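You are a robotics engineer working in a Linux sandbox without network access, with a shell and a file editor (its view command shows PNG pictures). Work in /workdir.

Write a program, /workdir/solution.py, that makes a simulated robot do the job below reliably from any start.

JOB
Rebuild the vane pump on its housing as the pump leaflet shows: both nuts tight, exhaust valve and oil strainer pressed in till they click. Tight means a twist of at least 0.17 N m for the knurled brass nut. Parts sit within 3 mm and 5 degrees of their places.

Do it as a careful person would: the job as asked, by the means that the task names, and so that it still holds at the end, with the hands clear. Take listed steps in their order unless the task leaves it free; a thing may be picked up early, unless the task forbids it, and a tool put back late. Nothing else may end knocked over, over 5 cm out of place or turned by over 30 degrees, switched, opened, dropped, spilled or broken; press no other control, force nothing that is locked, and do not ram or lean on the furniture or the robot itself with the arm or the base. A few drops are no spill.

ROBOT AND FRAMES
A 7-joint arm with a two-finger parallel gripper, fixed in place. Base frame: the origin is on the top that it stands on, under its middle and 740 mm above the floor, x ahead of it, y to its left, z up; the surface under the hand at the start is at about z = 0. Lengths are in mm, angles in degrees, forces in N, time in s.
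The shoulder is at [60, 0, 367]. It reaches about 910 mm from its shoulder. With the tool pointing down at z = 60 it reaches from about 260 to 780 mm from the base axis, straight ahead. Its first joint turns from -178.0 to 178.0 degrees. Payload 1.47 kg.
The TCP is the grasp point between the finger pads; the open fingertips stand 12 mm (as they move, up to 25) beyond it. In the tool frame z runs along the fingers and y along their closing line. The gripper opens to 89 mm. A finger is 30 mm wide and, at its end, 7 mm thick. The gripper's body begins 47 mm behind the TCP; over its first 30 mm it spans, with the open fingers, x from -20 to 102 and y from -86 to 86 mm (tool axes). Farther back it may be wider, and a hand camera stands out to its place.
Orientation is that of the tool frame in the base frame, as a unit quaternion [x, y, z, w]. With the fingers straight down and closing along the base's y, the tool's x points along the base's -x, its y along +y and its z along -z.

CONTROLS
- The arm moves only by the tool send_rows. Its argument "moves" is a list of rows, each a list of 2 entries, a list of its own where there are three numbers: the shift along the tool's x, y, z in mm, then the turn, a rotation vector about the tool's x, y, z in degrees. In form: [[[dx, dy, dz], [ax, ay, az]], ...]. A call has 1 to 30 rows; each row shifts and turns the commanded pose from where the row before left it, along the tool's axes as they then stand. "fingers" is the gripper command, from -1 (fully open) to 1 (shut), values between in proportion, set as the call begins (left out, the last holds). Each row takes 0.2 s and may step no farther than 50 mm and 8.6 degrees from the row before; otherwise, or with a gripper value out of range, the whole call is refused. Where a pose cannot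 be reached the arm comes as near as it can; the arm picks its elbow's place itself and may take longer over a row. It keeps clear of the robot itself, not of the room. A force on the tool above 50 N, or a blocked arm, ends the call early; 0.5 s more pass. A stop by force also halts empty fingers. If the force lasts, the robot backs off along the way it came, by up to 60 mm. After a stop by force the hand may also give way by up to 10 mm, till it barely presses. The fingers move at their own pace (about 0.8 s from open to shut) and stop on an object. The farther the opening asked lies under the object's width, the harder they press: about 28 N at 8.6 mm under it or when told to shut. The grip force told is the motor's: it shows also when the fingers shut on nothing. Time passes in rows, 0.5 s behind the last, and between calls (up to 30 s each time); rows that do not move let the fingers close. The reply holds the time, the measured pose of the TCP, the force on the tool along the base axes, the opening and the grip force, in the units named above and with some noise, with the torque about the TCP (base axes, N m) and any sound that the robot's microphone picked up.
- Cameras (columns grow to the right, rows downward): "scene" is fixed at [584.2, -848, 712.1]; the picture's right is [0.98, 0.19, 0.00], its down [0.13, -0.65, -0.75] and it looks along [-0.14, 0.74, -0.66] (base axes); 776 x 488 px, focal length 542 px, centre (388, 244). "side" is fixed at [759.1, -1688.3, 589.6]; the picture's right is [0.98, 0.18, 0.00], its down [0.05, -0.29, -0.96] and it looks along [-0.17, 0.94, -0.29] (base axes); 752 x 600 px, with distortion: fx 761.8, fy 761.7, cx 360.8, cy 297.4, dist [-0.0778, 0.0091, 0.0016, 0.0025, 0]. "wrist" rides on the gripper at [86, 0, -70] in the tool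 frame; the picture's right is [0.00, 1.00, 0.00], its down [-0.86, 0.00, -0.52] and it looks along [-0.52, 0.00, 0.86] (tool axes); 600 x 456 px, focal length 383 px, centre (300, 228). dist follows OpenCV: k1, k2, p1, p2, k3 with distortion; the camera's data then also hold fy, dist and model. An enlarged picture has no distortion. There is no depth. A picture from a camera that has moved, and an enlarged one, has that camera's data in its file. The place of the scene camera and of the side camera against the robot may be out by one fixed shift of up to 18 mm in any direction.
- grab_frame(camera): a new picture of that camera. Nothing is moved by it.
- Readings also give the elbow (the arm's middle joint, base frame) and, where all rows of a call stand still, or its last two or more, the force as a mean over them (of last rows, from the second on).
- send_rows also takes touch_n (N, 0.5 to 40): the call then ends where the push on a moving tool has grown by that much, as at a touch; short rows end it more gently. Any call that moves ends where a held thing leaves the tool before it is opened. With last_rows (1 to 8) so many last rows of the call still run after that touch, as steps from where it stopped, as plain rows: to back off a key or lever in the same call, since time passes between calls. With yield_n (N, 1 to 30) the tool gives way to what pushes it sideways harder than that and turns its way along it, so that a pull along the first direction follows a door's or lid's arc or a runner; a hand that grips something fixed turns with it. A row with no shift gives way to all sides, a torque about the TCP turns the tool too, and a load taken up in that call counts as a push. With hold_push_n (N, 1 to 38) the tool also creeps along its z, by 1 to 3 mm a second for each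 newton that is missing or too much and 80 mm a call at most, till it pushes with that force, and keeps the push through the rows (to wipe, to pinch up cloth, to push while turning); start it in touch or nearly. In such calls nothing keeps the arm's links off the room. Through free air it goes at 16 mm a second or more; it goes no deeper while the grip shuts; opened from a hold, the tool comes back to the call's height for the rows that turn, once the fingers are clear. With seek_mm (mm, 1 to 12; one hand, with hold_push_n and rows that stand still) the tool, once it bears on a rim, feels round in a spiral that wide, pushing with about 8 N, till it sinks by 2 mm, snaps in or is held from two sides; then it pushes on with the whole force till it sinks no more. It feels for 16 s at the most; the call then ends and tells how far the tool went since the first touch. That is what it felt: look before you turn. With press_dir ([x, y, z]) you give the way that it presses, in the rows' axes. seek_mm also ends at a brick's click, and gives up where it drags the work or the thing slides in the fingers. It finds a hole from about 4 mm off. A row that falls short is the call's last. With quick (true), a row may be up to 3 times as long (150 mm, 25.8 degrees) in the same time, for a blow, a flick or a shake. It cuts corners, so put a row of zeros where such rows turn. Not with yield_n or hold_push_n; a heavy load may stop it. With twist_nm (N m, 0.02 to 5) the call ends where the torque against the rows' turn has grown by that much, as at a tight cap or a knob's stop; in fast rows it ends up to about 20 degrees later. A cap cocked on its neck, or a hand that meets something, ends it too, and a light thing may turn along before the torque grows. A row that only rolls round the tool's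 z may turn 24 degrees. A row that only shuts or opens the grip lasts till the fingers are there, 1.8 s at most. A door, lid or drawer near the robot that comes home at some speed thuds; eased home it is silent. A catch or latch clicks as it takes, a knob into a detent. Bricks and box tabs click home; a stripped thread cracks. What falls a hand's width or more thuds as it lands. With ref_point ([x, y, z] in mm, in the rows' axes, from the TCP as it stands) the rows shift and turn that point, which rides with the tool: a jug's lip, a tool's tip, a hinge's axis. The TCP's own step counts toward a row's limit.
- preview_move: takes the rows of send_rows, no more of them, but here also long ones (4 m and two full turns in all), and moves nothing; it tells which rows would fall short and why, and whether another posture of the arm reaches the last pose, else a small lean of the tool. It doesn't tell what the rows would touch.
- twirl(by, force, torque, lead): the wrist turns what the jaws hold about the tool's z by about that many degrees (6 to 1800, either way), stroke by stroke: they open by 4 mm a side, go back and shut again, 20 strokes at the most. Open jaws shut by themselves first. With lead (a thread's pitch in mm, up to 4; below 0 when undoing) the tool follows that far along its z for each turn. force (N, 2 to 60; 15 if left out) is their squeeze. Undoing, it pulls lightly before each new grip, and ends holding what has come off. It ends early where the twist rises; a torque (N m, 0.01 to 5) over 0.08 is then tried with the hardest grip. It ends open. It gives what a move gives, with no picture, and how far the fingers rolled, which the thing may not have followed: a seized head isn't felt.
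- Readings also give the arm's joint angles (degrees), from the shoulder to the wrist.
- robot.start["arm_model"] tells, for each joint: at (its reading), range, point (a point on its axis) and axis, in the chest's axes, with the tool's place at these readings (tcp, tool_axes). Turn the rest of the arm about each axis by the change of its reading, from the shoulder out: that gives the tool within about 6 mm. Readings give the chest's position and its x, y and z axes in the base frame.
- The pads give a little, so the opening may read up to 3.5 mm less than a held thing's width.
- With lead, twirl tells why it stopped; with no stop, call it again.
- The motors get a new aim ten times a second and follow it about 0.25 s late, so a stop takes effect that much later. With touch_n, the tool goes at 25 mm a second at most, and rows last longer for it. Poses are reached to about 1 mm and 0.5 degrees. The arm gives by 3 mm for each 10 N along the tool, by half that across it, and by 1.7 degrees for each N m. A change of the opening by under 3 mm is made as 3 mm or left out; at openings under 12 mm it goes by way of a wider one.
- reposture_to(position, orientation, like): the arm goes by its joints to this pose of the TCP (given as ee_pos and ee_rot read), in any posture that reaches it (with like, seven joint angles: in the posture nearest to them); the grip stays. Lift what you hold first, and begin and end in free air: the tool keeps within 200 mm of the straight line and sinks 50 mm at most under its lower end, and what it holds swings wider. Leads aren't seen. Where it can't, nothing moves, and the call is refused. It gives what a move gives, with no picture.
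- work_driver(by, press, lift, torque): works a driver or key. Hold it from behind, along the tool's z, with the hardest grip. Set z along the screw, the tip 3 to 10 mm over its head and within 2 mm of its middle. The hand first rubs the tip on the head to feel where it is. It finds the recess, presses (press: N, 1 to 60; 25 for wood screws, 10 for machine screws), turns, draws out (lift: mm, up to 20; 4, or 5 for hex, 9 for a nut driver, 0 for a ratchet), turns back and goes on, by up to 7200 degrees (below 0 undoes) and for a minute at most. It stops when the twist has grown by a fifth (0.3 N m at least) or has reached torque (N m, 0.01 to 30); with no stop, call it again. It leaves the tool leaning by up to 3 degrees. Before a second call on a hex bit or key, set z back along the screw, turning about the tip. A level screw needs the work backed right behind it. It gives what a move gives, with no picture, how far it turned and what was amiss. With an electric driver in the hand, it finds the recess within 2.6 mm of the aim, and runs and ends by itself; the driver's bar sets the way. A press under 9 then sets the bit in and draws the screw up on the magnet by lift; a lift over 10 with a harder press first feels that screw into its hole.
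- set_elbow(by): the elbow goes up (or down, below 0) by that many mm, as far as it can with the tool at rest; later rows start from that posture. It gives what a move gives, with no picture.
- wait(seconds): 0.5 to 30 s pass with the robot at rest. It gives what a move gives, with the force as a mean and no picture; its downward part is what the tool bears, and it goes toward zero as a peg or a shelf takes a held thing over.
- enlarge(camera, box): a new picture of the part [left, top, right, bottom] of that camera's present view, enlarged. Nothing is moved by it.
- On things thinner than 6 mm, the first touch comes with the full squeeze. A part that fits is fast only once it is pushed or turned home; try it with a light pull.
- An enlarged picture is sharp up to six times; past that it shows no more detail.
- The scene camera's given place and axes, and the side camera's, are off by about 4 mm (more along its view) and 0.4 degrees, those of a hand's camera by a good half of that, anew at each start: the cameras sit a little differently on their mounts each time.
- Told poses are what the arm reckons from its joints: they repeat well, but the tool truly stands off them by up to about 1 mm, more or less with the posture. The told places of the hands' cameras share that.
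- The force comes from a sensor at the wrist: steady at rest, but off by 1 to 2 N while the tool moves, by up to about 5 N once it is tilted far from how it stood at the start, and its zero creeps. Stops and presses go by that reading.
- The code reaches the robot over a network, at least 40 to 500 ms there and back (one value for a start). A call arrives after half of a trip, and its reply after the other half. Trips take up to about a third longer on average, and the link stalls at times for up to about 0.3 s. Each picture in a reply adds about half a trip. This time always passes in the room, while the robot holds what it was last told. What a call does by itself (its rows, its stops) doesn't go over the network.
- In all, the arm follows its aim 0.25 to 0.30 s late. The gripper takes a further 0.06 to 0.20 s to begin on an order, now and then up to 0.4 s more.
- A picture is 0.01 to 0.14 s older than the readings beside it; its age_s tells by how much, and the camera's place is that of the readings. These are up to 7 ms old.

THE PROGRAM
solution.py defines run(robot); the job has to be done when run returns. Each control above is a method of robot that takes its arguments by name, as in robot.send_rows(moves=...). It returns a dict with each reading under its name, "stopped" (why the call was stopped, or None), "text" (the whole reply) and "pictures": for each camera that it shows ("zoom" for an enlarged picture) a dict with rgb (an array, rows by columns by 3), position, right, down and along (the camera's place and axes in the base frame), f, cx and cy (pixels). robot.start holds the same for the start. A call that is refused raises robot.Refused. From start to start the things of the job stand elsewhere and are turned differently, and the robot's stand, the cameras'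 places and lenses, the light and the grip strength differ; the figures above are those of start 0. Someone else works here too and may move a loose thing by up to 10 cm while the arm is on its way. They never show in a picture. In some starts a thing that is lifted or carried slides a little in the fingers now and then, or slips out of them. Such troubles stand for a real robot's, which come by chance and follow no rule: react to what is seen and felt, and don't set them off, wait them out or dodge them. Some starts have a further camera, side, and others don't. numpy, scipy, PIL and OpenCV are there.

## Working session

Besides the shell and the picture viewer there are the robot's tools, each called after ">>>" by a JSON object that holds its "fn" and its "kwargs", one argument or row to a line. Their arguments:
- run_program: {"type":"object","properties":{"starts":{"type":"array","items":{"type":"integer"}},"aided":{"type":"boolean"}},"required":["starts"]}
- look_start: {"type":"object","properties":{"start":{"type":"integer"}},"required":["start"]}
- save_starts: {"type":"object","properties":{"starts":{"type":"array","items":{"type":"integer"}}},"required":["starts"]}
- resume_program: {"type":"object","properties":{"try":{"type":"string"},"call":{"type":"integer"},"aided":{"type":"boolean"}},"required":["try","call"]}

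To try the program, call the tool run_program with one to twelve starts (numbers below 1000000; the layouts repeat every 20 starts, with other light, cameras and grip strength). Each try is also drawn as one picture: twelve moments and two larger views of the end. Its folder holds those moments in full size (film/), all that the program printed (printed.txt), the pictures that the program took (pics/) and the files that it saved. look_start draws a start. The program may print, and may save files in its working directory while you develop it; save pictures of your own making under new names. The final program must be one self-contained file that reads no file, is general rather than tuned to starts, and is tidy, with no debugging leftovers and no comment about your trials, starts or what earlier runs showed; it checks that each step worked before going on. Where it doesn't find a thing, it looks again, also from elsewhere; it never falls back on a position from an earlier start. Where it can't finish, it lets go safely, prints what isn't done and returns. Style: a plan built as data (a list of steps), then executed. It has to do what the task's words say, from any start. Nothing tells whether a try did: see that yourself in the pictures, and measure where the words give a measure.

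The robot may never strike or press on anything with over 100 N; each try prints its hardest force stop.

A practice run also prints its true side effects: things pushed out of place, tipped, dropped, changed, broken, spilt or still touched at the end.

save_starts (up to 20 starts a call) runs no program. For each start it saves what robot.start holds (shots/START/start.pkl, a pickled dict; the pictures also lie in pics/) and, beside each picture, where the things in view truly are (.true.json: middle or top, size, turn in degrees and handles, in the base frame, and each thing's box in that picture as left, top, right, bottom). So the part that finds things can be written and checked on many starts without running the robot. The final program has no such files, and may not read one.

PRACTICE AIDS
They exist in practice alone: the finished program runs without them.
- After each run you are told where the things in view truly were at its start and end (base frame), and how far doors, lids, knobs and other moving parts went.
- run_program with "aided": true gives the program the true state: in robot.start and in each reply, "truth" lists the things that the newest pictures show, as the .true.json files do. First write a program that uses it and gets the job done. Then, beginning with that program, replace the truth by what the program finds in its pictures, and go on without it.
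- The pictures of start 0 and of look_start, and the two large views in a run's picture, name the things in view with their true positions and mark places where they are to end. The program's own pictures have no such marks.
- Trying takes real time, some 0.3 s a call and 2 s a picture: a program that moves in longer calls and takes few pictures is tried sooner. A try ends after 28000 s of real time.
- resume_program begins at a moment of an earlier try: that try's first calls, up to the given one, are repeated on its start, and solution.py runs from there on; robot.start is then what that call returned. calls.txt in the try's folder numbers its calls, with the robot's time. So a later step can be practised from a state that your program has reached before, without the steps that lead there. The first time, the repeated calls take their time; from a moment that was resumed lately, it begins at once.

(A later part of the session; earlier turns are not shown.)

```bash
cd /workdir && ls src dev runs | head -120 && wc src/*.py
```

```text
dev:
align.py
base.py
build.py
ed.py
fitdims.py
hooks.py
i_work_pecks.py
lib.py
measure.py
mont.py
pic.py
rc.sh
rect.py
resume.sh
show.sh
slides.py
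t_case.py
t_look.py
t_mc.py
t_noway.py
t_plan.py
t_scan.py
t_scene.py
t_sight.py
t_spot.py
t_spot0.py
t_why.py

runs:
002_start1
003_start1
004_start1
005_start1
006_start1
007_start17
008_start0
009_start0
009_start1
010_start1
011_start0
011_start2
012_start21
012_start22
012_start23
012_start25
012_start32
012_start37
013_start21
013_start22
013_start23
013_start25
013_start32
013_start37
014_start21
014_start24
014_start25
014_start29
014_start34
014_start36
014_start37
014_start39
015_start21
015_start24
015_start25
015_start28
015_start29
015_start34
015_start36
015_start39
016_start40
016_start42
016_start43
016_start46
016_start47
016_start50
016_start51
016_start52
016_start53
016_start55
016_start57
016_start58
017_start52
018_start52
019_start39
019_start42
019_start43
019_start50
019_start51
019_start52
019_start53
019_start55
020_start50
021_start55
022_start50
023_start55
024_start52

src:
a_geom.py
b_shapes.py
c_parts.py
d_hand.py
e_vision.py
f_arm.py
g_world.py
h_grasp.py
i_work.py
z_run.py
    87    294   2332 src/a_geom.py
   204   1028   8720 src/b_shapes.py
   191   1368  10852 src/c_parts.py
   195   1144   9378 src/d_hand.py
   281   1750  14598 src/e_vision.py
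   246   1423  12475 src/f_arm.py
   483   2879  25754 src/g_world.py
   220   1613  13308 src/h_grasp.py
   509   2605  25133 src/i_work.py
    43    208   2143 src/z_run.py
  2459  14312 124693 total
```

```bash
cd /workdir && cat src/a_geom.py src/b_shapes.py src/c_parts.py src/d_hand.py
```

```text
"""Rebuilds the vane pump on its housing.

Lengths are in mm, angles in degrees, forces in N. A pose is a 4 x 4 matrix.
"""
import re
from collections import Counter
from contextlib import suppress
from copy import copy
from dataclasses import dataclass
from functools import lru_cache, partial
from itertools import chain, islice, product
from typing import Callable

import cv2
import numpy as np
from scipy import ndimage
from scipy.spatial import ConvexHull
from scipy.spatial.distance import cdist
from scipy.spatial.transform import Rotation

# ---------------------------------------------------------------- geometry

EX, EY, EZ = np.eye(3)


def unit(v):
    return v / (np.linalg.norm(v, axis=-1, keepdims=True) + 1e-12)


def wrap(angle, period=360.0):
    return (angle + period / 2) % period - period / 2


def turn(vector):
    """Rotation matrix of a rotation vector."""
    return cv2.Rodrigues(np.radians(np.asarray(vector, float)))[0]


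def turn_vector(matrix):
    return Rotation.from_matrix(matrix[:3, :3]).as_rotvec(degrees=True)


def swing(a, b):
    """Rotation vector of the shortest turn from direction a to direction b."""
    axis = np.cross(a, b)
    if np.linalg.norm(axis) < 1e-9 and a @ b < 0:
        return 180 * unit(np.cross(a, EX if abs(a[0]) < 0.7 else EY))
    return unit(axis) * np.degrees(np.arctan2(np.linalg.norm(axis), a @ b))


def angle_between(a, b):
    return float(np.linalg.norm(swing(a, b)))


def bearing(v):
    return float(np.degrees(np.arctan2(v[1], v[0])))


def pose(position=(0, 0, 0), rotation=None, yaw=0.0):
    out = np.eye(4)
    out[:3, :3] = turn(EZ * yaw) if rotation is None else rotation
    out[:3, 3] = position
    return out


def inverse(frame):
    return pose(-frame[:3, :3].T @ frame[:3, 3], frame[:3, :3].T)


def carry(frame, points):
    return np.asarray(points, float) @ frame[:3, :3].T + frame[:3, 3]


def shifted(frame, offset):
    return pose(frame[:3, 3] + offset, frame[:3, :3])


def nudged(frame, change):
    """The frame shifted by change[:3] and turned about its origin by change[3:]."""
    return pose(frame[:3, 3] + change[:3], turn(change[3:]) @ frame[:3, :3])


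def change_between(a, b):
    """The change that nudges frame a to frame b."""
    return np.concatenate([b[:3, 3] - a[:3, 3], turn_vector(b[:3, :3] @ a[:3, :3].T)])


# ---------------------------------------------------------------- solids

CORNERS = np.array([(x, y, z) for x in (-1, 1) for y in (-1, 1) for z in (-1, 1)], float)


def arc(centre, radius, start=0.0, end=360.0):
    count = int(max(abs(end - start) / 11, np.radians(abs(end - start)) * radius / 2.1)) + 1
    angles = np.radians(np.linspace(start, end, count, endpoint=False))
    return np.asarray(centre, float) + radius * np.stack([np.cos(angles), np.sin(angles)], 1)


def polar(radius, angle):
    return radius * np.array([np.cos(np.radians(angle)), np.sin(np.radians(angle))])


def line(a, b, step=1.45):
    return np.linspace(a, b, int(np.linalg.norm(np.subtract(b, a)) / step) + 1, endpoint=False)


def rectangle(half_x, half_y, centre=(0, 0), step=1.45):
    corners = np.array([(-1, -1), (1, -1), (1, 1), (-1, 1)]) * (half_x, half_y) + centre
    return np.vstack([line(a, b, step) for a, b in zip(corners, np.roll(corners, -1, 0))])


def grid(low, high, step):
    return np.stack(np.meshgrid(*(np.arange(a, b + step / 2, step) for a, b in zip(low, high))), -1)


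def at_height(points, z):
    points = np.asarray(points, float)
    return np.concatenate([points, np.full_like(points[..., :1], z)], -1)


def grown(loop, margin):
    along = unit(np.roll(loop, -1, 0) - np.roll(loop, 1, 0))
    return loop + margin * along[:, ::-1] * (1, -1)


def column(loop, low, high):
    return np.vstack([at_height(loop, low), at_height(loop, high)])


def loop_edges(loop, z):
    ahead = np.roll(loop, -1, 0)
    return at_height((loop + ahead) / 2, z), at_height(unit(ahead - loop), 0.0)


def join_edges(edges):
    if not edges:
        return np.zeros((0, 3)), np.zeros((0, 3))
    return np.vstack([e[0] for e in edges]), np.vstack([e[1] for e in edges])


class Prism:
    """An outline (first loop) with holes (other loops), drawn out along z; creases are its upright edges."""
    GRID = 0.25

    def __init__(self, loops, low, high, creases=()):
        self.loops, self.low, self.high = loops, low, high
        self.corner = loops[0].min(0) - 1
        self.mask = None
        uprights = [line((*crease, low), (*crease, high)) for crease in creases]
        self.sharp_edges = join_edges([loop_edges(loop, high) for loop in loops]
                                      + [(points, np.tile(EZ, (len(points), 1))) for points in uprights])

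    def edges(self, eye):
        return self.sharp_edges

    def inside(self, points):
        if self.mask is None:
            width, height = ((self.loops[0].max(0) + 1 - self.corner) / self.GRID).astype(int)
            mask = np.zeros((height, width), np.uint8)
            cv2.fillPoly(mask, [np.int32((p - self.corner) / self.GRID * 8) for p in self.loops], 1, shift=3)
            self.mask = cv2.erode(mask, np.ones((3, 3), np.uint8)).astype(bool)
        cell = np.rint((points[..., :2] - self.corner) / self.GRID).astype(int)
        rows, columns = self.mask.shape
        within = self.mask[cell[..., 1].clip(0, rows - 1), cell[..., 0].clip(0, columns - 1)]
        return within & (points[..., 2] > self.low + 0.05) & (points[..., 2] < self.high - 0.05)

    def skin(self):
        """Points on the outer wall and the top."""
        heights = np.linspace(self.low, self.high, int((self.high - self.low) / 9) + 2)
        top = grid(self.loops[0].min(0), self.loops[0].max(0), 5.0).reshape(-1, 2)
        top = top[self.inside(at_height(top, (self.low + self.high) / 2))]
        return np.vstack([at_height(self.loops[0], z) for z in heights] + [at_height(top, self.high)])


class Block:
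    """A box with chamfered edges, standing on z = 0; it is recognised by its outline."""

    def __init__(self, half_x, half_y, height, chamfer):
        self.half, self.centre = np.array([half_x, half_y, height / 2]), EZ * height / 2
        self.chamfer = chamfer
        self.corners = self.centre + np.vstack([CORNERS * (self.half - chamfer * (1 - axis)) for axis in np.eye(3)])

    def edges(self, eye):
        local = (self.corners - eye) @ turn(swing(EZ, unit(self.centre - eye)))
        hull = self.corners[cv2.convexHull(np.float32(local[:, :2] / local[:, 2:]), returnPoints=False)[:, 0]]
        sides = [(line(a, b, 0.9)[1:], unit(b - a)) for a, b in zip(hull, np.roll(hull, -1, 0))]
        return join_edges([(points, np.tile(way, (len(points), 1))) for points, way in sides])

    def inside(self, points):
        return (abs(points - self.centre) < self.half - self.chamfer).all(-1)

    def skin(self):
        outline = rectangle(*self.half[:2], step=3.0)
        return np.vstack([at_height(outline, z) for z in np.linspace(0, 2 * self.half[2], 7)])


class Lathe:
    """A round solid with a profile of (radius, z) from the bottom up; rims are its sharp circles."""

    def __init__(self, profile, rims=(), centre=(0, 0), flanks=True):
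        self.profile = np.array(profile, float)
        self.centre = np.array([*centre, 0.0])
        self.flanks = flanks
        self.rims = []
        for radius, z in rims:
            ring = arc((0, 0), radius)
            self.rims.append((at_height(ring + centre, z), at_height(unit(ring[:, ::-1] * (-1, 1)), 0.0)))

    def edges(self, eye):
        edges = list(self.rims)
        eye = eye - self.centre
        for (r0, z0), (r1, z1) in zip(self.profile, self.profile[1:]):
            if not self.flanks or z1 - z0 < 0.9:
                continue
            cosine = (r0 + (r1 - r0) / (z1 - z0) * (eye[2] - z0)) / (np.hypot(*eye[:2]) + 1e-9)
            if abs(cosine) > 0.97:
                continue
            count = min(int((z1 - z0) / 0.93) + 1, 16)
            part = (np.arange(count)[:, None] + 0.5) / count
            for side in (-1, 1):
                way = polar(1, bearing(eye) + side * np.degrees(np.arccos(cosine)))
                a, b = np.array([*(r0 * way), z0]), np.array([*(r1 * way), z1])
                edges.append((self.centre + a + part * (b - a), np.tile(unit(b - a), (count, 1))))
        return join_edges(edges)

    def inside(self, points):
        local = points - self.centre
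        radius = np.interp(local[..., 2], self.profile[:, 1], self.profile[:, 0], 0, 0)
        ends = (local[..., 2] > self.profile[0, 1] + 0.05) & (local[..., 2] < self.profile[-1, 1] - 0.05)
        return ends & (np.hypot(local[..., 0], local[..., 1]) < radius - 0.1)

    def skin(self):
        rings = np.vstack([line(a, b, 5.0) for a, b in zip(self.profile, self.profile[1:])] + [self.profile[-1]])
        return np.vstack([at_height(arc(self.centre[:2], r), z) for r, z in rings])


class Placed:
    """A solid in a pose of its own."""

    def __init__(self, solid, frame):
        self.solid, self.frame, self.back = solid, frame, inverse(frame)

    def edges(self, eye):
        points, tangents = self.solid.edges(carry(self.back, eye))
        return carry(self.frame, points), tangents @ self.frame[:3, :3].T

    def inside(self, points):
        return self.solid.inside(carry(self.back, points))

    def skin(self):
        return carry(self.frame, self.solid.skin())


class Shape:
    """A rigid thing made of solids."""
    STEPS = np.concatenate([np.arange(0.4, 8, 0.6), np.arange(8, 40, 1.6), np.arange(40, 130, 4.0)])

    def __init__(self, *solids):
        self.solids = solids
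        self.skin = np.vstack([solid.skin() for solid in solids])
        self.middle = (self.skin.min(0) + self.skin.max(0)) / 2
        self.radius = np.linalg.norm(self.skin - self.middle, axis=1).max()

    def edges(self, eye):
        return join_edges([solid.edges(eye) for solid in self.solids])

    def inside(self, points):
        return np.any([solid.inside(points) for solid in self.solids], 0)

    def hides(self, points, eye):
        """For each point, whether this shape lies between it and the eye."""
        rays = points[:, None] + unit(eye - points)[:, None] * self.STEPS[:, None]
        return self.inside(rays).any(1)


class Screen:
    """Convex things that block the view, each given by points on it."""

    def __init__(self, clouds):
        faces = [np.unique(ConvexHull(points).equations.round(4), axis=0) for points in clouds]
        self.firsts = np.cumsum([0] + [len(planes) for planes in faces[:-1]])
        self.normals, self.offsets = np.vstack(faces)[:, :3].T, np.vstack(faces)[:, 3] + 0.5

    def hides(self, points, eye):
        here, there = points @ self.normals + self.offsets, eye @ self.normals + self.offsets
        crossing = here / (here - there - 1e-9)
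        enter = np.maximum.reduceat(np.where(here > there, crossing, 0), self.firsts, 1)
        leave = np.minimum.reduceat(np.where(here > there, 1, crossing), self.firsts, 1)
        return (enter.clip(0) < leave.clip(None, 1)).any(1)


# ---------------------------------------------------------------- the pump and its parts
# The pump's frame stands on the bench under the shaft, with the studs on its -y side.
# A part's frame is upright when the part is assembled.

BODY_CENTRE = np.array([0.0, 3.75])
BODY_RADIUS = 40.8
STUDS = [(-50.05, -14.0), (50.05, -14.0)]
VALVE_PORT, STRAINER_PORT = (-21.0, 24.0), (21.0, 24.0)
STUD_TOP, SHAFT_TOP, TRAY_TOP = 111.0, 89.0, 12.0
NUT_LEAD, NUT_TWIST = 1.0, 0.25


def eared_outline():
    ear, radius = np.array(STUDS[1]), 8.85
    low, high = (BODY_CENTRE + polar(BODY_RADIUS, a) for a in (-34.3, -5.2))
    first, last = (wrap(bearing(p - ear) + side * np.degrees(np.arccos(radius / np.linalg.norm(p - ear))))
                   for p, side in ((low, 1), (high, -1)))
    half = np.vstack([arc(BODY_CENTRE, BODY_RADIUS, -90, -34.3), line(low, ear + polar(radius, first)),
                      arc(ear, radius, first, last), line(ear + polar(radius, last), high),
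                      arc(BODY_CENTRE, BODY_RADIUS, -5.2, 90)])
    return np.vstack([half, [BODY_CENTRE + (0, BODY_RADIUS)], half[:0:-1] * (-1, 1)])


def eared(height, *holes):
    return Prism([eared_outline(), *holes, *(arc(stud, 3.6) for stud in STUDS)], 0, height)


def two_flats(radius, flat):
    angle = np.degrees(np.arccos(flat / radius))
    half = np.vstack([line(polar(radius, -angle), polar(radius, angle), 0.9), arc((0, 0), radius, angle, 180 - angle)])
    return np.vstack([half, -half])


def rotor_shape(height):
    angle = np.degrees(np.arcsin(2.88 / 27))
    half = np.vstack([line(polar(27, -angle), (8.55, -2.88)), line((8.55, -2.88), (8.55, 2.88)),
                      line((8.55, 2.88), polar(27, angle)), arc((0, 0), 27, angle, 180 - angle)])
    return Shape(Prism([np.vstack([half, -half]), two_flats(7.5, 5.45)], 0, height))


def stud_solid(centre):
    return Lathe([(2.92, 34), (2.92, 92), (2.92, STUD_TOP - 2), (2, STUD_TOP)], [(2, STUD_TOP)], centre)


BASE = Prism([rectangle(75, 57.5, (0, 2.3), 5.0)], 0, 8)
HOUSING = Shape(Prism([eared_outline(), arc((0, 0), 13.15)], 8, 34), BASE, *map(stud_solid, STUDS),
                Lathe([(5, 34), (5, 85), (3, SHAFT_TOP)], [(3, SHAFT_TOP)], flanks=False))
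SHAFT = Shape(Prism([two_flats(7.05, 5.05)], 34, 85, CORNERS[::2, :2] * (5.05, 4.92)),
              Lathe([(5, 85), (3, SHAFT_TOP)], flanks=False))
CASTING = Shape(Prism([grown(eared_outline(), 3.2)], 8, 30))
SCREWS = Shape(*(Lathe([(4.2, 8), (3.2, 9.5), (1, 10.3)], centre=corner * (65, 47.5) + (0, 2.3)) for corner in CORNERS[::2, :2]))
TRAY = Shape(Prism([rectangle(130, 55, step=4.0)], 0, TRAY_TOP))
HOLDERS = [Shape(Prism([arc((x, -30), radius)], TRAY_TOP, 20)) for x, radius in ((-93.5, 10), (-23.5, 5.5), (36.5, 5.5))]
HOLDERS += [Shape(Prism([rectangle(7, 12, (x, 27.5))], TRAY_TOP, 18)) for x in (-108, -68, -28, 12)]
LEAFLET_HALF, LEAFLET_FOOT, LEAFLET_SLOPE = np.array([210.0, 148.5]), 194.0, pose((0, 77, 134), turn(60 * EX))
LEAFLET = Shape(Placed(Prism([rectangle(*LEAFLET_HALF, step=6.0)], -3, 0), LEAFLET_SLOPE))


class Grip:
    """A way to hold a part.

    point has to lie between the pads, from least to depth behind the fingertips. ways are the
    closing directions, or None for any across the part's axis. gap is the room left at each
    side on the way in. Grips that are not for fitting serve only to bring a part into reach.
    give is how far the opening may read under the width while the part is held.
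    """

    def __init__(self, point, width, least, depth, ways=None, gap=5.0, offsets=(0,), fitting=True, give=3.6):
        self.point, self.width, self.least, self.depth = np.array(point, float), width, least, depth
        self.ways, self.gap, self.offsets, self.fitting, self.give = ways, gap, offsets, fitting, give


class Kind:
    """A sort of part.

    rests are the directions of its frame that can point up when it lies still: first the
    assembled one; from each other one it is turned over to the one before. twins are the turns
< truncated lines 369-388 >
...== 4 else 360, 4 if self.flat else 12)

    def resting(self, rest, middle, floor, yaw=0.0):
        """The pose in which the part lies on a floor of that height."""
        return self.grounded(turn(EZ * yaw) @ turn(swing(self.rests[rest], EZ)), middle, floor)

    def grounded(self, rotation, middle, floor):
        position = np.array([*middle[:2], 0.0]) - rotation @ self.shape.middle
        position[2] = floor - (self.shape.skin @ rotation[2]).min()
        return pose(position, rotation)

    def rest_of(self, frame):
        """The rest nearest to this pose, and the angle by which the pose is off it."""
        ups = [(frame @ twin)[2, :3] for twin in self.twins]
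        if self.round:
            ups = [np.array([np.hypot(*up[:2]), 0, up[2]]) for up in ups]
        errors = [min(angle_between(rest, up) for up in ups) for rest in self.rests]
        return int(np.argmin(errors)), min(errors)


def leaning(angle):
    return turn(EY * angle) @ EZ


def level_ways(angles):
    return [np.array([*polar(1, a), 0.0]) for a in angles]


STEEL = [(-0.03, 0.42), (-0.1, 0.45)]
ANYWHERE = (0, 4, -4, 8, -8, 11, -11)
BETWEEN_EARS = level_ways([90, 80, 100, 70, 110, 60, 120, 52, 128])


def rotor_kind(name, height):
    grip = Grip((0, 0, height - 4), 54, 3, min(16, height - 5), level_ways(range(90, 270, 10)))
    return Kind(name, rotor_shape(height), [grip], STEEL, (EZ, EY), (EX, EY, EZ), circles=[27])


def ring_kind(name, height):
    grips = [Grip((*BODY_CENTRE, height - 4), 2 * BODY_RADIUS, 3, min(16, height - 5), BETWEEN_EARS)]
    grips += [Grip((*(BODY_CENTRE + polar(34.4, a)), height - 4), 13, 3, 14, level_ways([a]), fitting=False)
              for a in (20, 40, 60, 90, 120, 140, 160, 240, 270, 300)]
    return Kind(name, Shape(eared(height, arc(BODY_CENTRE, 31.7))), grips, STEEL, twins=[EY],
                circles=[BODY_RADIUS], centre=BODY_CENTRE)


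def vane_kind(name, height, depth, tint):
    grips = [Grip((0, 0, height - 3.5), 5, 2, depth, [EY], 4, ANYWHERE),
             Grip((0, 0, height / 2), 5, 1, 4, [EY], 4, ANYWHERE, fitting=False)]
    edgewise = [(z, 20, EX) for z in (4, height / 2, height - 4)] + [(height / 2, height, EZ)]
    grips += [Grip((0, y, z), width, 1.5, 4, [way], 3, ANYWHERE + (12.5, -12.5), fitting=False)
              for y in (-2, 2) for z, width, way in edgewise]
    return Kind(name, Shape(Block(10, 2.5, height, 0.6)), grips, tint, (EZ, EY, EX), (EX, EY, EZ),
                crown=Shape(Prism([rectangle(9.7, 2.2, step=0.9)], height - 0.2, height)))


SEAL = Kind("shaft seal", Shape(Lathe([(12.45, 0), (12.45, 5.7)], [(12.45, 0), (12.45, 5.7), (7.55, 5.7)])),
            [Grip((0, 0, 4.5), 24.9, 1.5, 7.8, give=8.8)], [(0.42, 1.6), (-1.4, -0.08)], twins=[EX],
            circles=[12.45, 7.55], perch=20)
TALL_ROTOR, SHORT_ROTOR = rotor_kind("tall rotor", 25.8), rotor_kind("short rotor", 15.8)
TALL_RING, SHORT_RING = ring_kind("tall ring", 26), ring_kind("short ring", 16)
BROWN_VANE = vane_kind("brown vane", 25.3, 8.5, [(0.45, 1.3), (-1.2, -0.05)])
GREEN_VANE = vane_kind("green vane", 15.3, 5.8, [(-1.2, -0.1), (-0.9, 0.03)])
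PLATE = Kind("middle plate", Shape(eared(6, arc((0, 0), 7.9), arc((0, 31), 3.5))),
             [Grip((*BODY_CENTRE, 4), 2 * BODY_RADIUS, 1.8, 7, BETWEEN_EARS, offsets=ANYWHERE + (12.5, -12.5))],
             STEEL, twins=[EY], circles=[BODY_RADIUS], centre=BODY_CENTRE, perch=12)
COVER = Kind("end cover", Shape(eared(8, arc(VALVE_PORT, 3.55), arc(STRAINER_PORT, 4.55)),
                                Lathe([(12.5, 8), (12.5, 20), (10.5, 22)], flanks=False)),
             [Grip((0, 0, 17), 25, 3, 7.5, level_ways(range(90, 270, 15)), offsets=(0, 6, -6))],
             STEEL, circles=[BODY_RADIUS], centre=BODY_CENTRE)
WASHER = Kind("washer", Shape(Lathe([(9.03, 0), (9.03, 1.6)], [(9.03, 1.6), (3.32, 1.6)], flanks=False)),
              [Grip((0, 0, 1.6), 18, 0.55, 8.5)], STEEL, twins=[EX], circles=[9.03, 3.32], perch=20,
              crown=Shape(Prism([np.vstack([arc((0, 0), 9.03, 100, 260), arc((0, 0), 9.03, 260, 100)])], 1.4, 1.6)))
NUT = Kind("knurled nut", Shape(Lathe([(7, 0), (7, 4.99), (12.5, 5), (12.5, 15)], [(12.5, 15), (3.32, 15)])),
           [Grip((0, 0, 11), 25, 2.5, 9, offsets=ANYWHERE), Grip((0, 0, 7.5), 25, 2.5, 6, offsets=ANYWHERE, fitting=False)],
           [(0.15, 0.75), (-2.5, -0.15)], (EZ, EX, -EZ), circles=[12.5, 3.32])
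VALVE = Kind("exhaust valve",
             Shape(Lathe([(2.1, -7), (3.12, -5.8), (3.12, -0.01), (9.8, 0), (9.8, 2), (6, 5), (6, 15.4),
                          (5.55, 16.45), (4.5, 16.9)], [(2.1, -7), (9.8, 0), (9.8, 2), (6, 5), (5.55, 16.45)])),
             [Grip((0, 0, 12), 12, 2.5, 6, gap=6, offsets=(0, 4, -4, 7, -7, 10.5, -10.5)),
              Grip((0, 0, 1), 19.6, 2, 6, None, 4, ANYWHERE, fitting=False)],
             [(0.8, 3.0), (-0.4, 0.5)], (EZ, leaning(42.3), leaning(106), -EZ))
STRAINER = Kind("oil strainer",
                Shape(Lathe([(3.12, -7), (4.1, -5.8), (4.1, -0.01), (9, 0), (9, 3), (8.5, 3.01), (8.5, 23),
                             (9, 23.01), (9, 24.3), (8.3, 25)], [(3.12, -7), (9, 0), (9, 3), (9, 23), (8.5, 24.9)])),
                [Grip((0, 0, 18), 18, 3, 9, offsets=ANYWHERE), Grip((0, 0, 20.5), 18, 3, 9, offsets=ANYWHERE),
                 Grip((0, 0, 12), 18, 3, 9, offsets=ANYWHERE, fitting=False)],
                [(0.1, 0.5), (-0.5, 0.35)], (EZ, EX, -EZ))


def lookalikes(kind):
    groups = (TALL_ROTOR, SHORT_ROTOR), (TALL_RING, SHORT_RING, PLATE, COVER), (BROWN_VANE, SEAL)
    return next((group for group in groups if kind in group), (kind,))


# ---------------------------------------------------------------- the robot's body

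FULL_OPENING = 88.9
FINGER_HALF_WIDTH = 15.0
CAMERA = pose((85.5, 0, -70.6), np.array([[0, -0.8557, -0.5175], [1, 0, 0], [0, -0.5175, 0.8557]]))


def tip_length(opening):
    """How far the fingertips stand beyond the TCP; the fingers swing on 55 mm links."""
    return float(np.sqrt(55 ** 2 - (opening / 2 - 9) ** 2) - 30)


class Hand:
    """The gripper at one opening, as boxes in the tool frame."""

    def __init__(self, opening):
        tip, pad = tip_length(opening), opening / 2
        finger = [(-15, 15, pad, pad + 7, tip - 20, tip), (-15.5, 15.5, pad, pad + 14, tip - 42, tip - 17),
                  (-20, 20, pad, pad + 27, tip - 75, tip - 36), (-9, 9, pad, 56 + 0.68 * pad, -60 - 0.62 * pad, tip - 52)]
        body = [(-21, 21, -54, 54, -95, -47), (-17, 17, -53, 53, -150, -95), (-30, 30, -40, 40, -150, -58),
                (-38, 38, -25, 25, -150, -95), (-57, -30, -18, 18, -118, -76),
                (68, 104, -18, 18, -92, -52), (30, 80, -8, 8, -122, -75)]
        boxes = np.array(finger + [(a, b, -d, -c, e, f) for a, b, c, d, e, f in finger] + body)
        self.centres, self.halves = (boxes[:, 1::2] + boxes[:, ::2]) / 2, (boxes[:, 1::2] - boxes[:, ::2]) / 2
        self.corners = (self.centres[:, None] + self.halves[:, None] * CORNERS).reshape(-1, 3)
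        self.body = self.corners[-len(body) * len(CORNERS):]

    def distance(self, points):
        """Distance of each point from the hand, below zero inside."""
        centres, halves = np.float32([self.centres.T, self.halves.T])[..., None]
        beyond = abs(np.ascontiguousarray(points.T, np.float32)[:, None] - centres) - halves
        return (np.sqrt((np.maximum(beyond, 0) ** 2).sum(0)) + np.minimum(beyond.max(0), 0)).min(0)

    def hides(self, points, eye):
        """For each point, whether a finger lies between it and the eye, or nearly."""
        centres, halves = self.centres[:8], self.halves[:8] + 0.7
        way = (eye - points)[:, None] + 1e-9
        a, b = (centres - halves - points[:, None]) / way, (centres + halves - points[:, None]) / way
        return (np.minimum(a, b).max(2).clip(0) < np.maximum(a, b).min(2).clip(None, 1)).any(1)


hand_at = lru_cache(64)(Hand)


class Kinematics:
    """The arm's model, as the robot gives it."""

    def __init__(self, start):
        model = start["arm_model"]
        chest = pose(start["chest position"], np.transpose(start["chest axes"]))
        self.zero, self.limits = np.array(model["at"]), np.array(model["range"])
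        self.points, self.axes = carry(chest, model["point"]), unit(np.array(model["axis"]) @ chest[:3, :3].T)
        self.tool = chest @ pose(model["tcp"], np.transpose(model["tool_axes"]))
        self.shoulder = self.points[0]

    def forward(self, joints):
        """The tool's pose, a point on each joint's axis, and the axes."""
        frame, points, axes = np.eye(4), [], []
        for point, axis, angle in zip(self.points, self.axes, joints - self.zero):
            points.append(carry(frame, point))
            axes.append(frame[:3, :3] @ axis)
            rotation = turn(axis * angle)
            frame = frame @ pose(point - rotation @ point, rotation)
        return frame @ self.tool, np.array(points), np.array(axes)

    def solve(self, target, joints, mobility=np.ones(7), rounds=8):
        """Joint angles near the given ones that reach the target, or None."""
        for _ in range(rounds):
            tool, points, axes = self.forward(joints)
            twist = cv2.Rodrigues(target[:3, :3] @ tool[:3, :3].T)[0][:, 0]
            error = np.concatenate([target[:3, 3] - tool[:3, 3], 300 * twist])
            if np.linalg.norm(error) < 2:
                return joints
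            jacobian = np.hstack([np.cross(axes, tool[:3, 3] - points), 300 * axes]).T * mobility
            step = np.degrees(mobility * (jacobian.T @ np.linalg.solve(jacobian @ jacobian.T + 100 * np.eye(6), error)))
            joints = joints + step / max(1.0, abs(step).max() / 20)
        return None

    def azimuth(self, frame):
        return bearing(frame[:3, 3] - self.shoulder)

    def wrist(self, frame):
        """Where the wrist's centre stands from the shoulder when the arm is in its natural posture."""
        back = frame[:3, 3] - 247 * frame[:3, 2] - self.shoulder
        outward = unit(back * (1, 1, 0))
        return back - 76 * unit(outward - frame[:3, 2] * (outward @ frame[:3, 2]))

    def within_reach(self, frame):
        wrist = self.wrist(frame)
        return np.linalg.norm(wrist) < 642 and np.hypot(*wrist[:2]) > 160

    def natural(self, frame):
        """Joint angles for a pose with the elbow up, or None."""
        wrist = self.wrist(frame)
        span = min(np.linalg.norm(wrist), 640)
        lift = np.degrees(np.arccos((298 ** 2 + span ** 2 - 351 ** 2) / (2 * 298 * span)))
        fold = 203 - np.degrees(np.arccos((298 ** 2 + 351 ** 2 - span ** 2) / (2 * 298 * 351)))
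        pitch = angle_between(EZ, wrist) - lift - 10
        seed = np.array([bearing(wrist), pitch, 0, fold, 0, 0, 0])
        tool, _, axes = self.forward(seed)
        seed[5] = swing(tool[:3, 2], frame[:3, 2]) @ axes[5]
        seed[6] = wrap(bearing(wrist) - split(frame)[1])
        joints = self.solve(frame, seed, np.array([1, 1, 0.6, 1, 1, 1, 1]), 25)
        if joints is not None:
            joints[6] = wrap(joints[6])
        return joints

    def allows(self, joints, margin):
        return joints is not None and (np.minimum(joints - self.limits[:, 0], self.limits[:, 1] - joints) > margin).all()

    def link_points(self, joints):
        """Points along the middle of the elbow, the forearm and the wrist."""
        tool, points, axes = self.forward(joints)
        return np.vstack([points[2:4], points[5] - np.outer((0, 50, 100, 150, 210, 270), axes[4]),
                          tool[:3, 3] - np.outer((175, 215, 250), tool[:3, 2])])


def split(frame):
    """A tool pose's lean from straight down (a rotation vector) and the heading of its x axis."""
    lean = swing(-EZ, frame[:3, 2])
    return lean, bearing(turn(-lean) @ frame[:3, 0])


def tool_pose(position, heading, lean=(0, 0, 0)):
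    return pose(position, turn(lean) @ turn(EZ * heading) @ np.diag([1.0, -1, -1]))


def stand_clouds(shoulder):
    """Points on the robot's mounting plate, its pedestal, its column and the mast behind it."""
    return [Prism([rectangle(138, 173, (-2, 47), 6.0)], 70, 100).skin()[::2], Lathe([(112, 0), (112, 70)]).skin()[::7],
            Lathe([(66, 100), (66, 300), (85, 320), (85, 430)], centre=shoulder[:2]).skin()[::23],
            Lathe([(32, 100), (32, 800)], centre=(-95, 159)).skin()[::41]]


class Fence:
    """The rectangle of the bench top. Walls and shelves may stand beyond it, but in front there is an aisle."""
    AISLE = 140.0

    def __init__(self, points, frame):
        self.back = inverse(frame)
        local = carry(self.back, points)[:, :2]
        self.low, self.high = local.min(0), local.max(0)

    def with_aisle(self):
        wider = copy(self)
        wider.low = self.low - (0, self.AISLE)
        return wider

    def room(self, points):
        local = carry(self.back, points)[..., :2]
        return np.minimum(local - self.low, self.high - local).min(-1)

    def including(self, points, margin):
        wider, local = copy(self), carry(self.back, points)[:, :2]
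        wider.low, wider.high = np.minimum(self.low, local.min(0) - margin), np.maximum(self.high, local.max(0) + margin)
        return wider


class Obstacles:
    """The things to keep clear of, as points; each group has its own safety margin."""
    LINK_RADIUS, WALL_MARGIN = 54.0, 30.0
    FAR = 25.0

    def __init__(self, groups, fence):
        self.points, self.fence = np.vstack([points for points, _ in groups]), fence.with_aisle()
        self.margins = np.concatenate([np.full(len(points), float(margin)) for points, margin in groups])
        self.tall = self.points[:, 2] > 60

    def admitting(self, links, corners):
        """The same, with the fence moved out to where the arm and the hand already are."""
        wider = copy(self)
        wider.fence = self.fence.including(links, self.LINK_RADIUS + self.WALL_MARGIN + 5).including(corners, self.FAR)
        return wider

    def near(self, frame, low, high):
        back = inverse(frame)
        local = back[:3, :3] @ self.points.T + back[:3, 3:]
        close = (abs(local - (low + high)[:, None] / 2) < (high - low)[:, None] / 2 + self.FAR + 8).all(0)
        return local.T[close], self.margins[close]

    def hand_room(self, hand, frame):
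        points, margins = self.near(frame, hand.corners.min(0), hand.corners.max(0))
        inside = self.fence.room(carry(frame, hand.corners)).min(initial=self.FAR)
        return (hand.distance(points) - margins).min(initial=inside)

    def part_room(self, shape, frame):
        low, high = shape.skin.min(0), shape.skin.max(0)
        points, margins = self.near(frame, low, high)
        return (np.linalg.norm(points - points.clip(low, high), axis=1) - margins).min(initial=self.FAR)

    def link_room(self, links):
        gaps = cdist(links, self.points[self.tall]) - self.margins[self.tall]
        return min(gaps.min(), links[:, 2].min() - 10, self.fence.room(links).min() - self.WALL_MARGIN) - self.LINK_RADIUS
```

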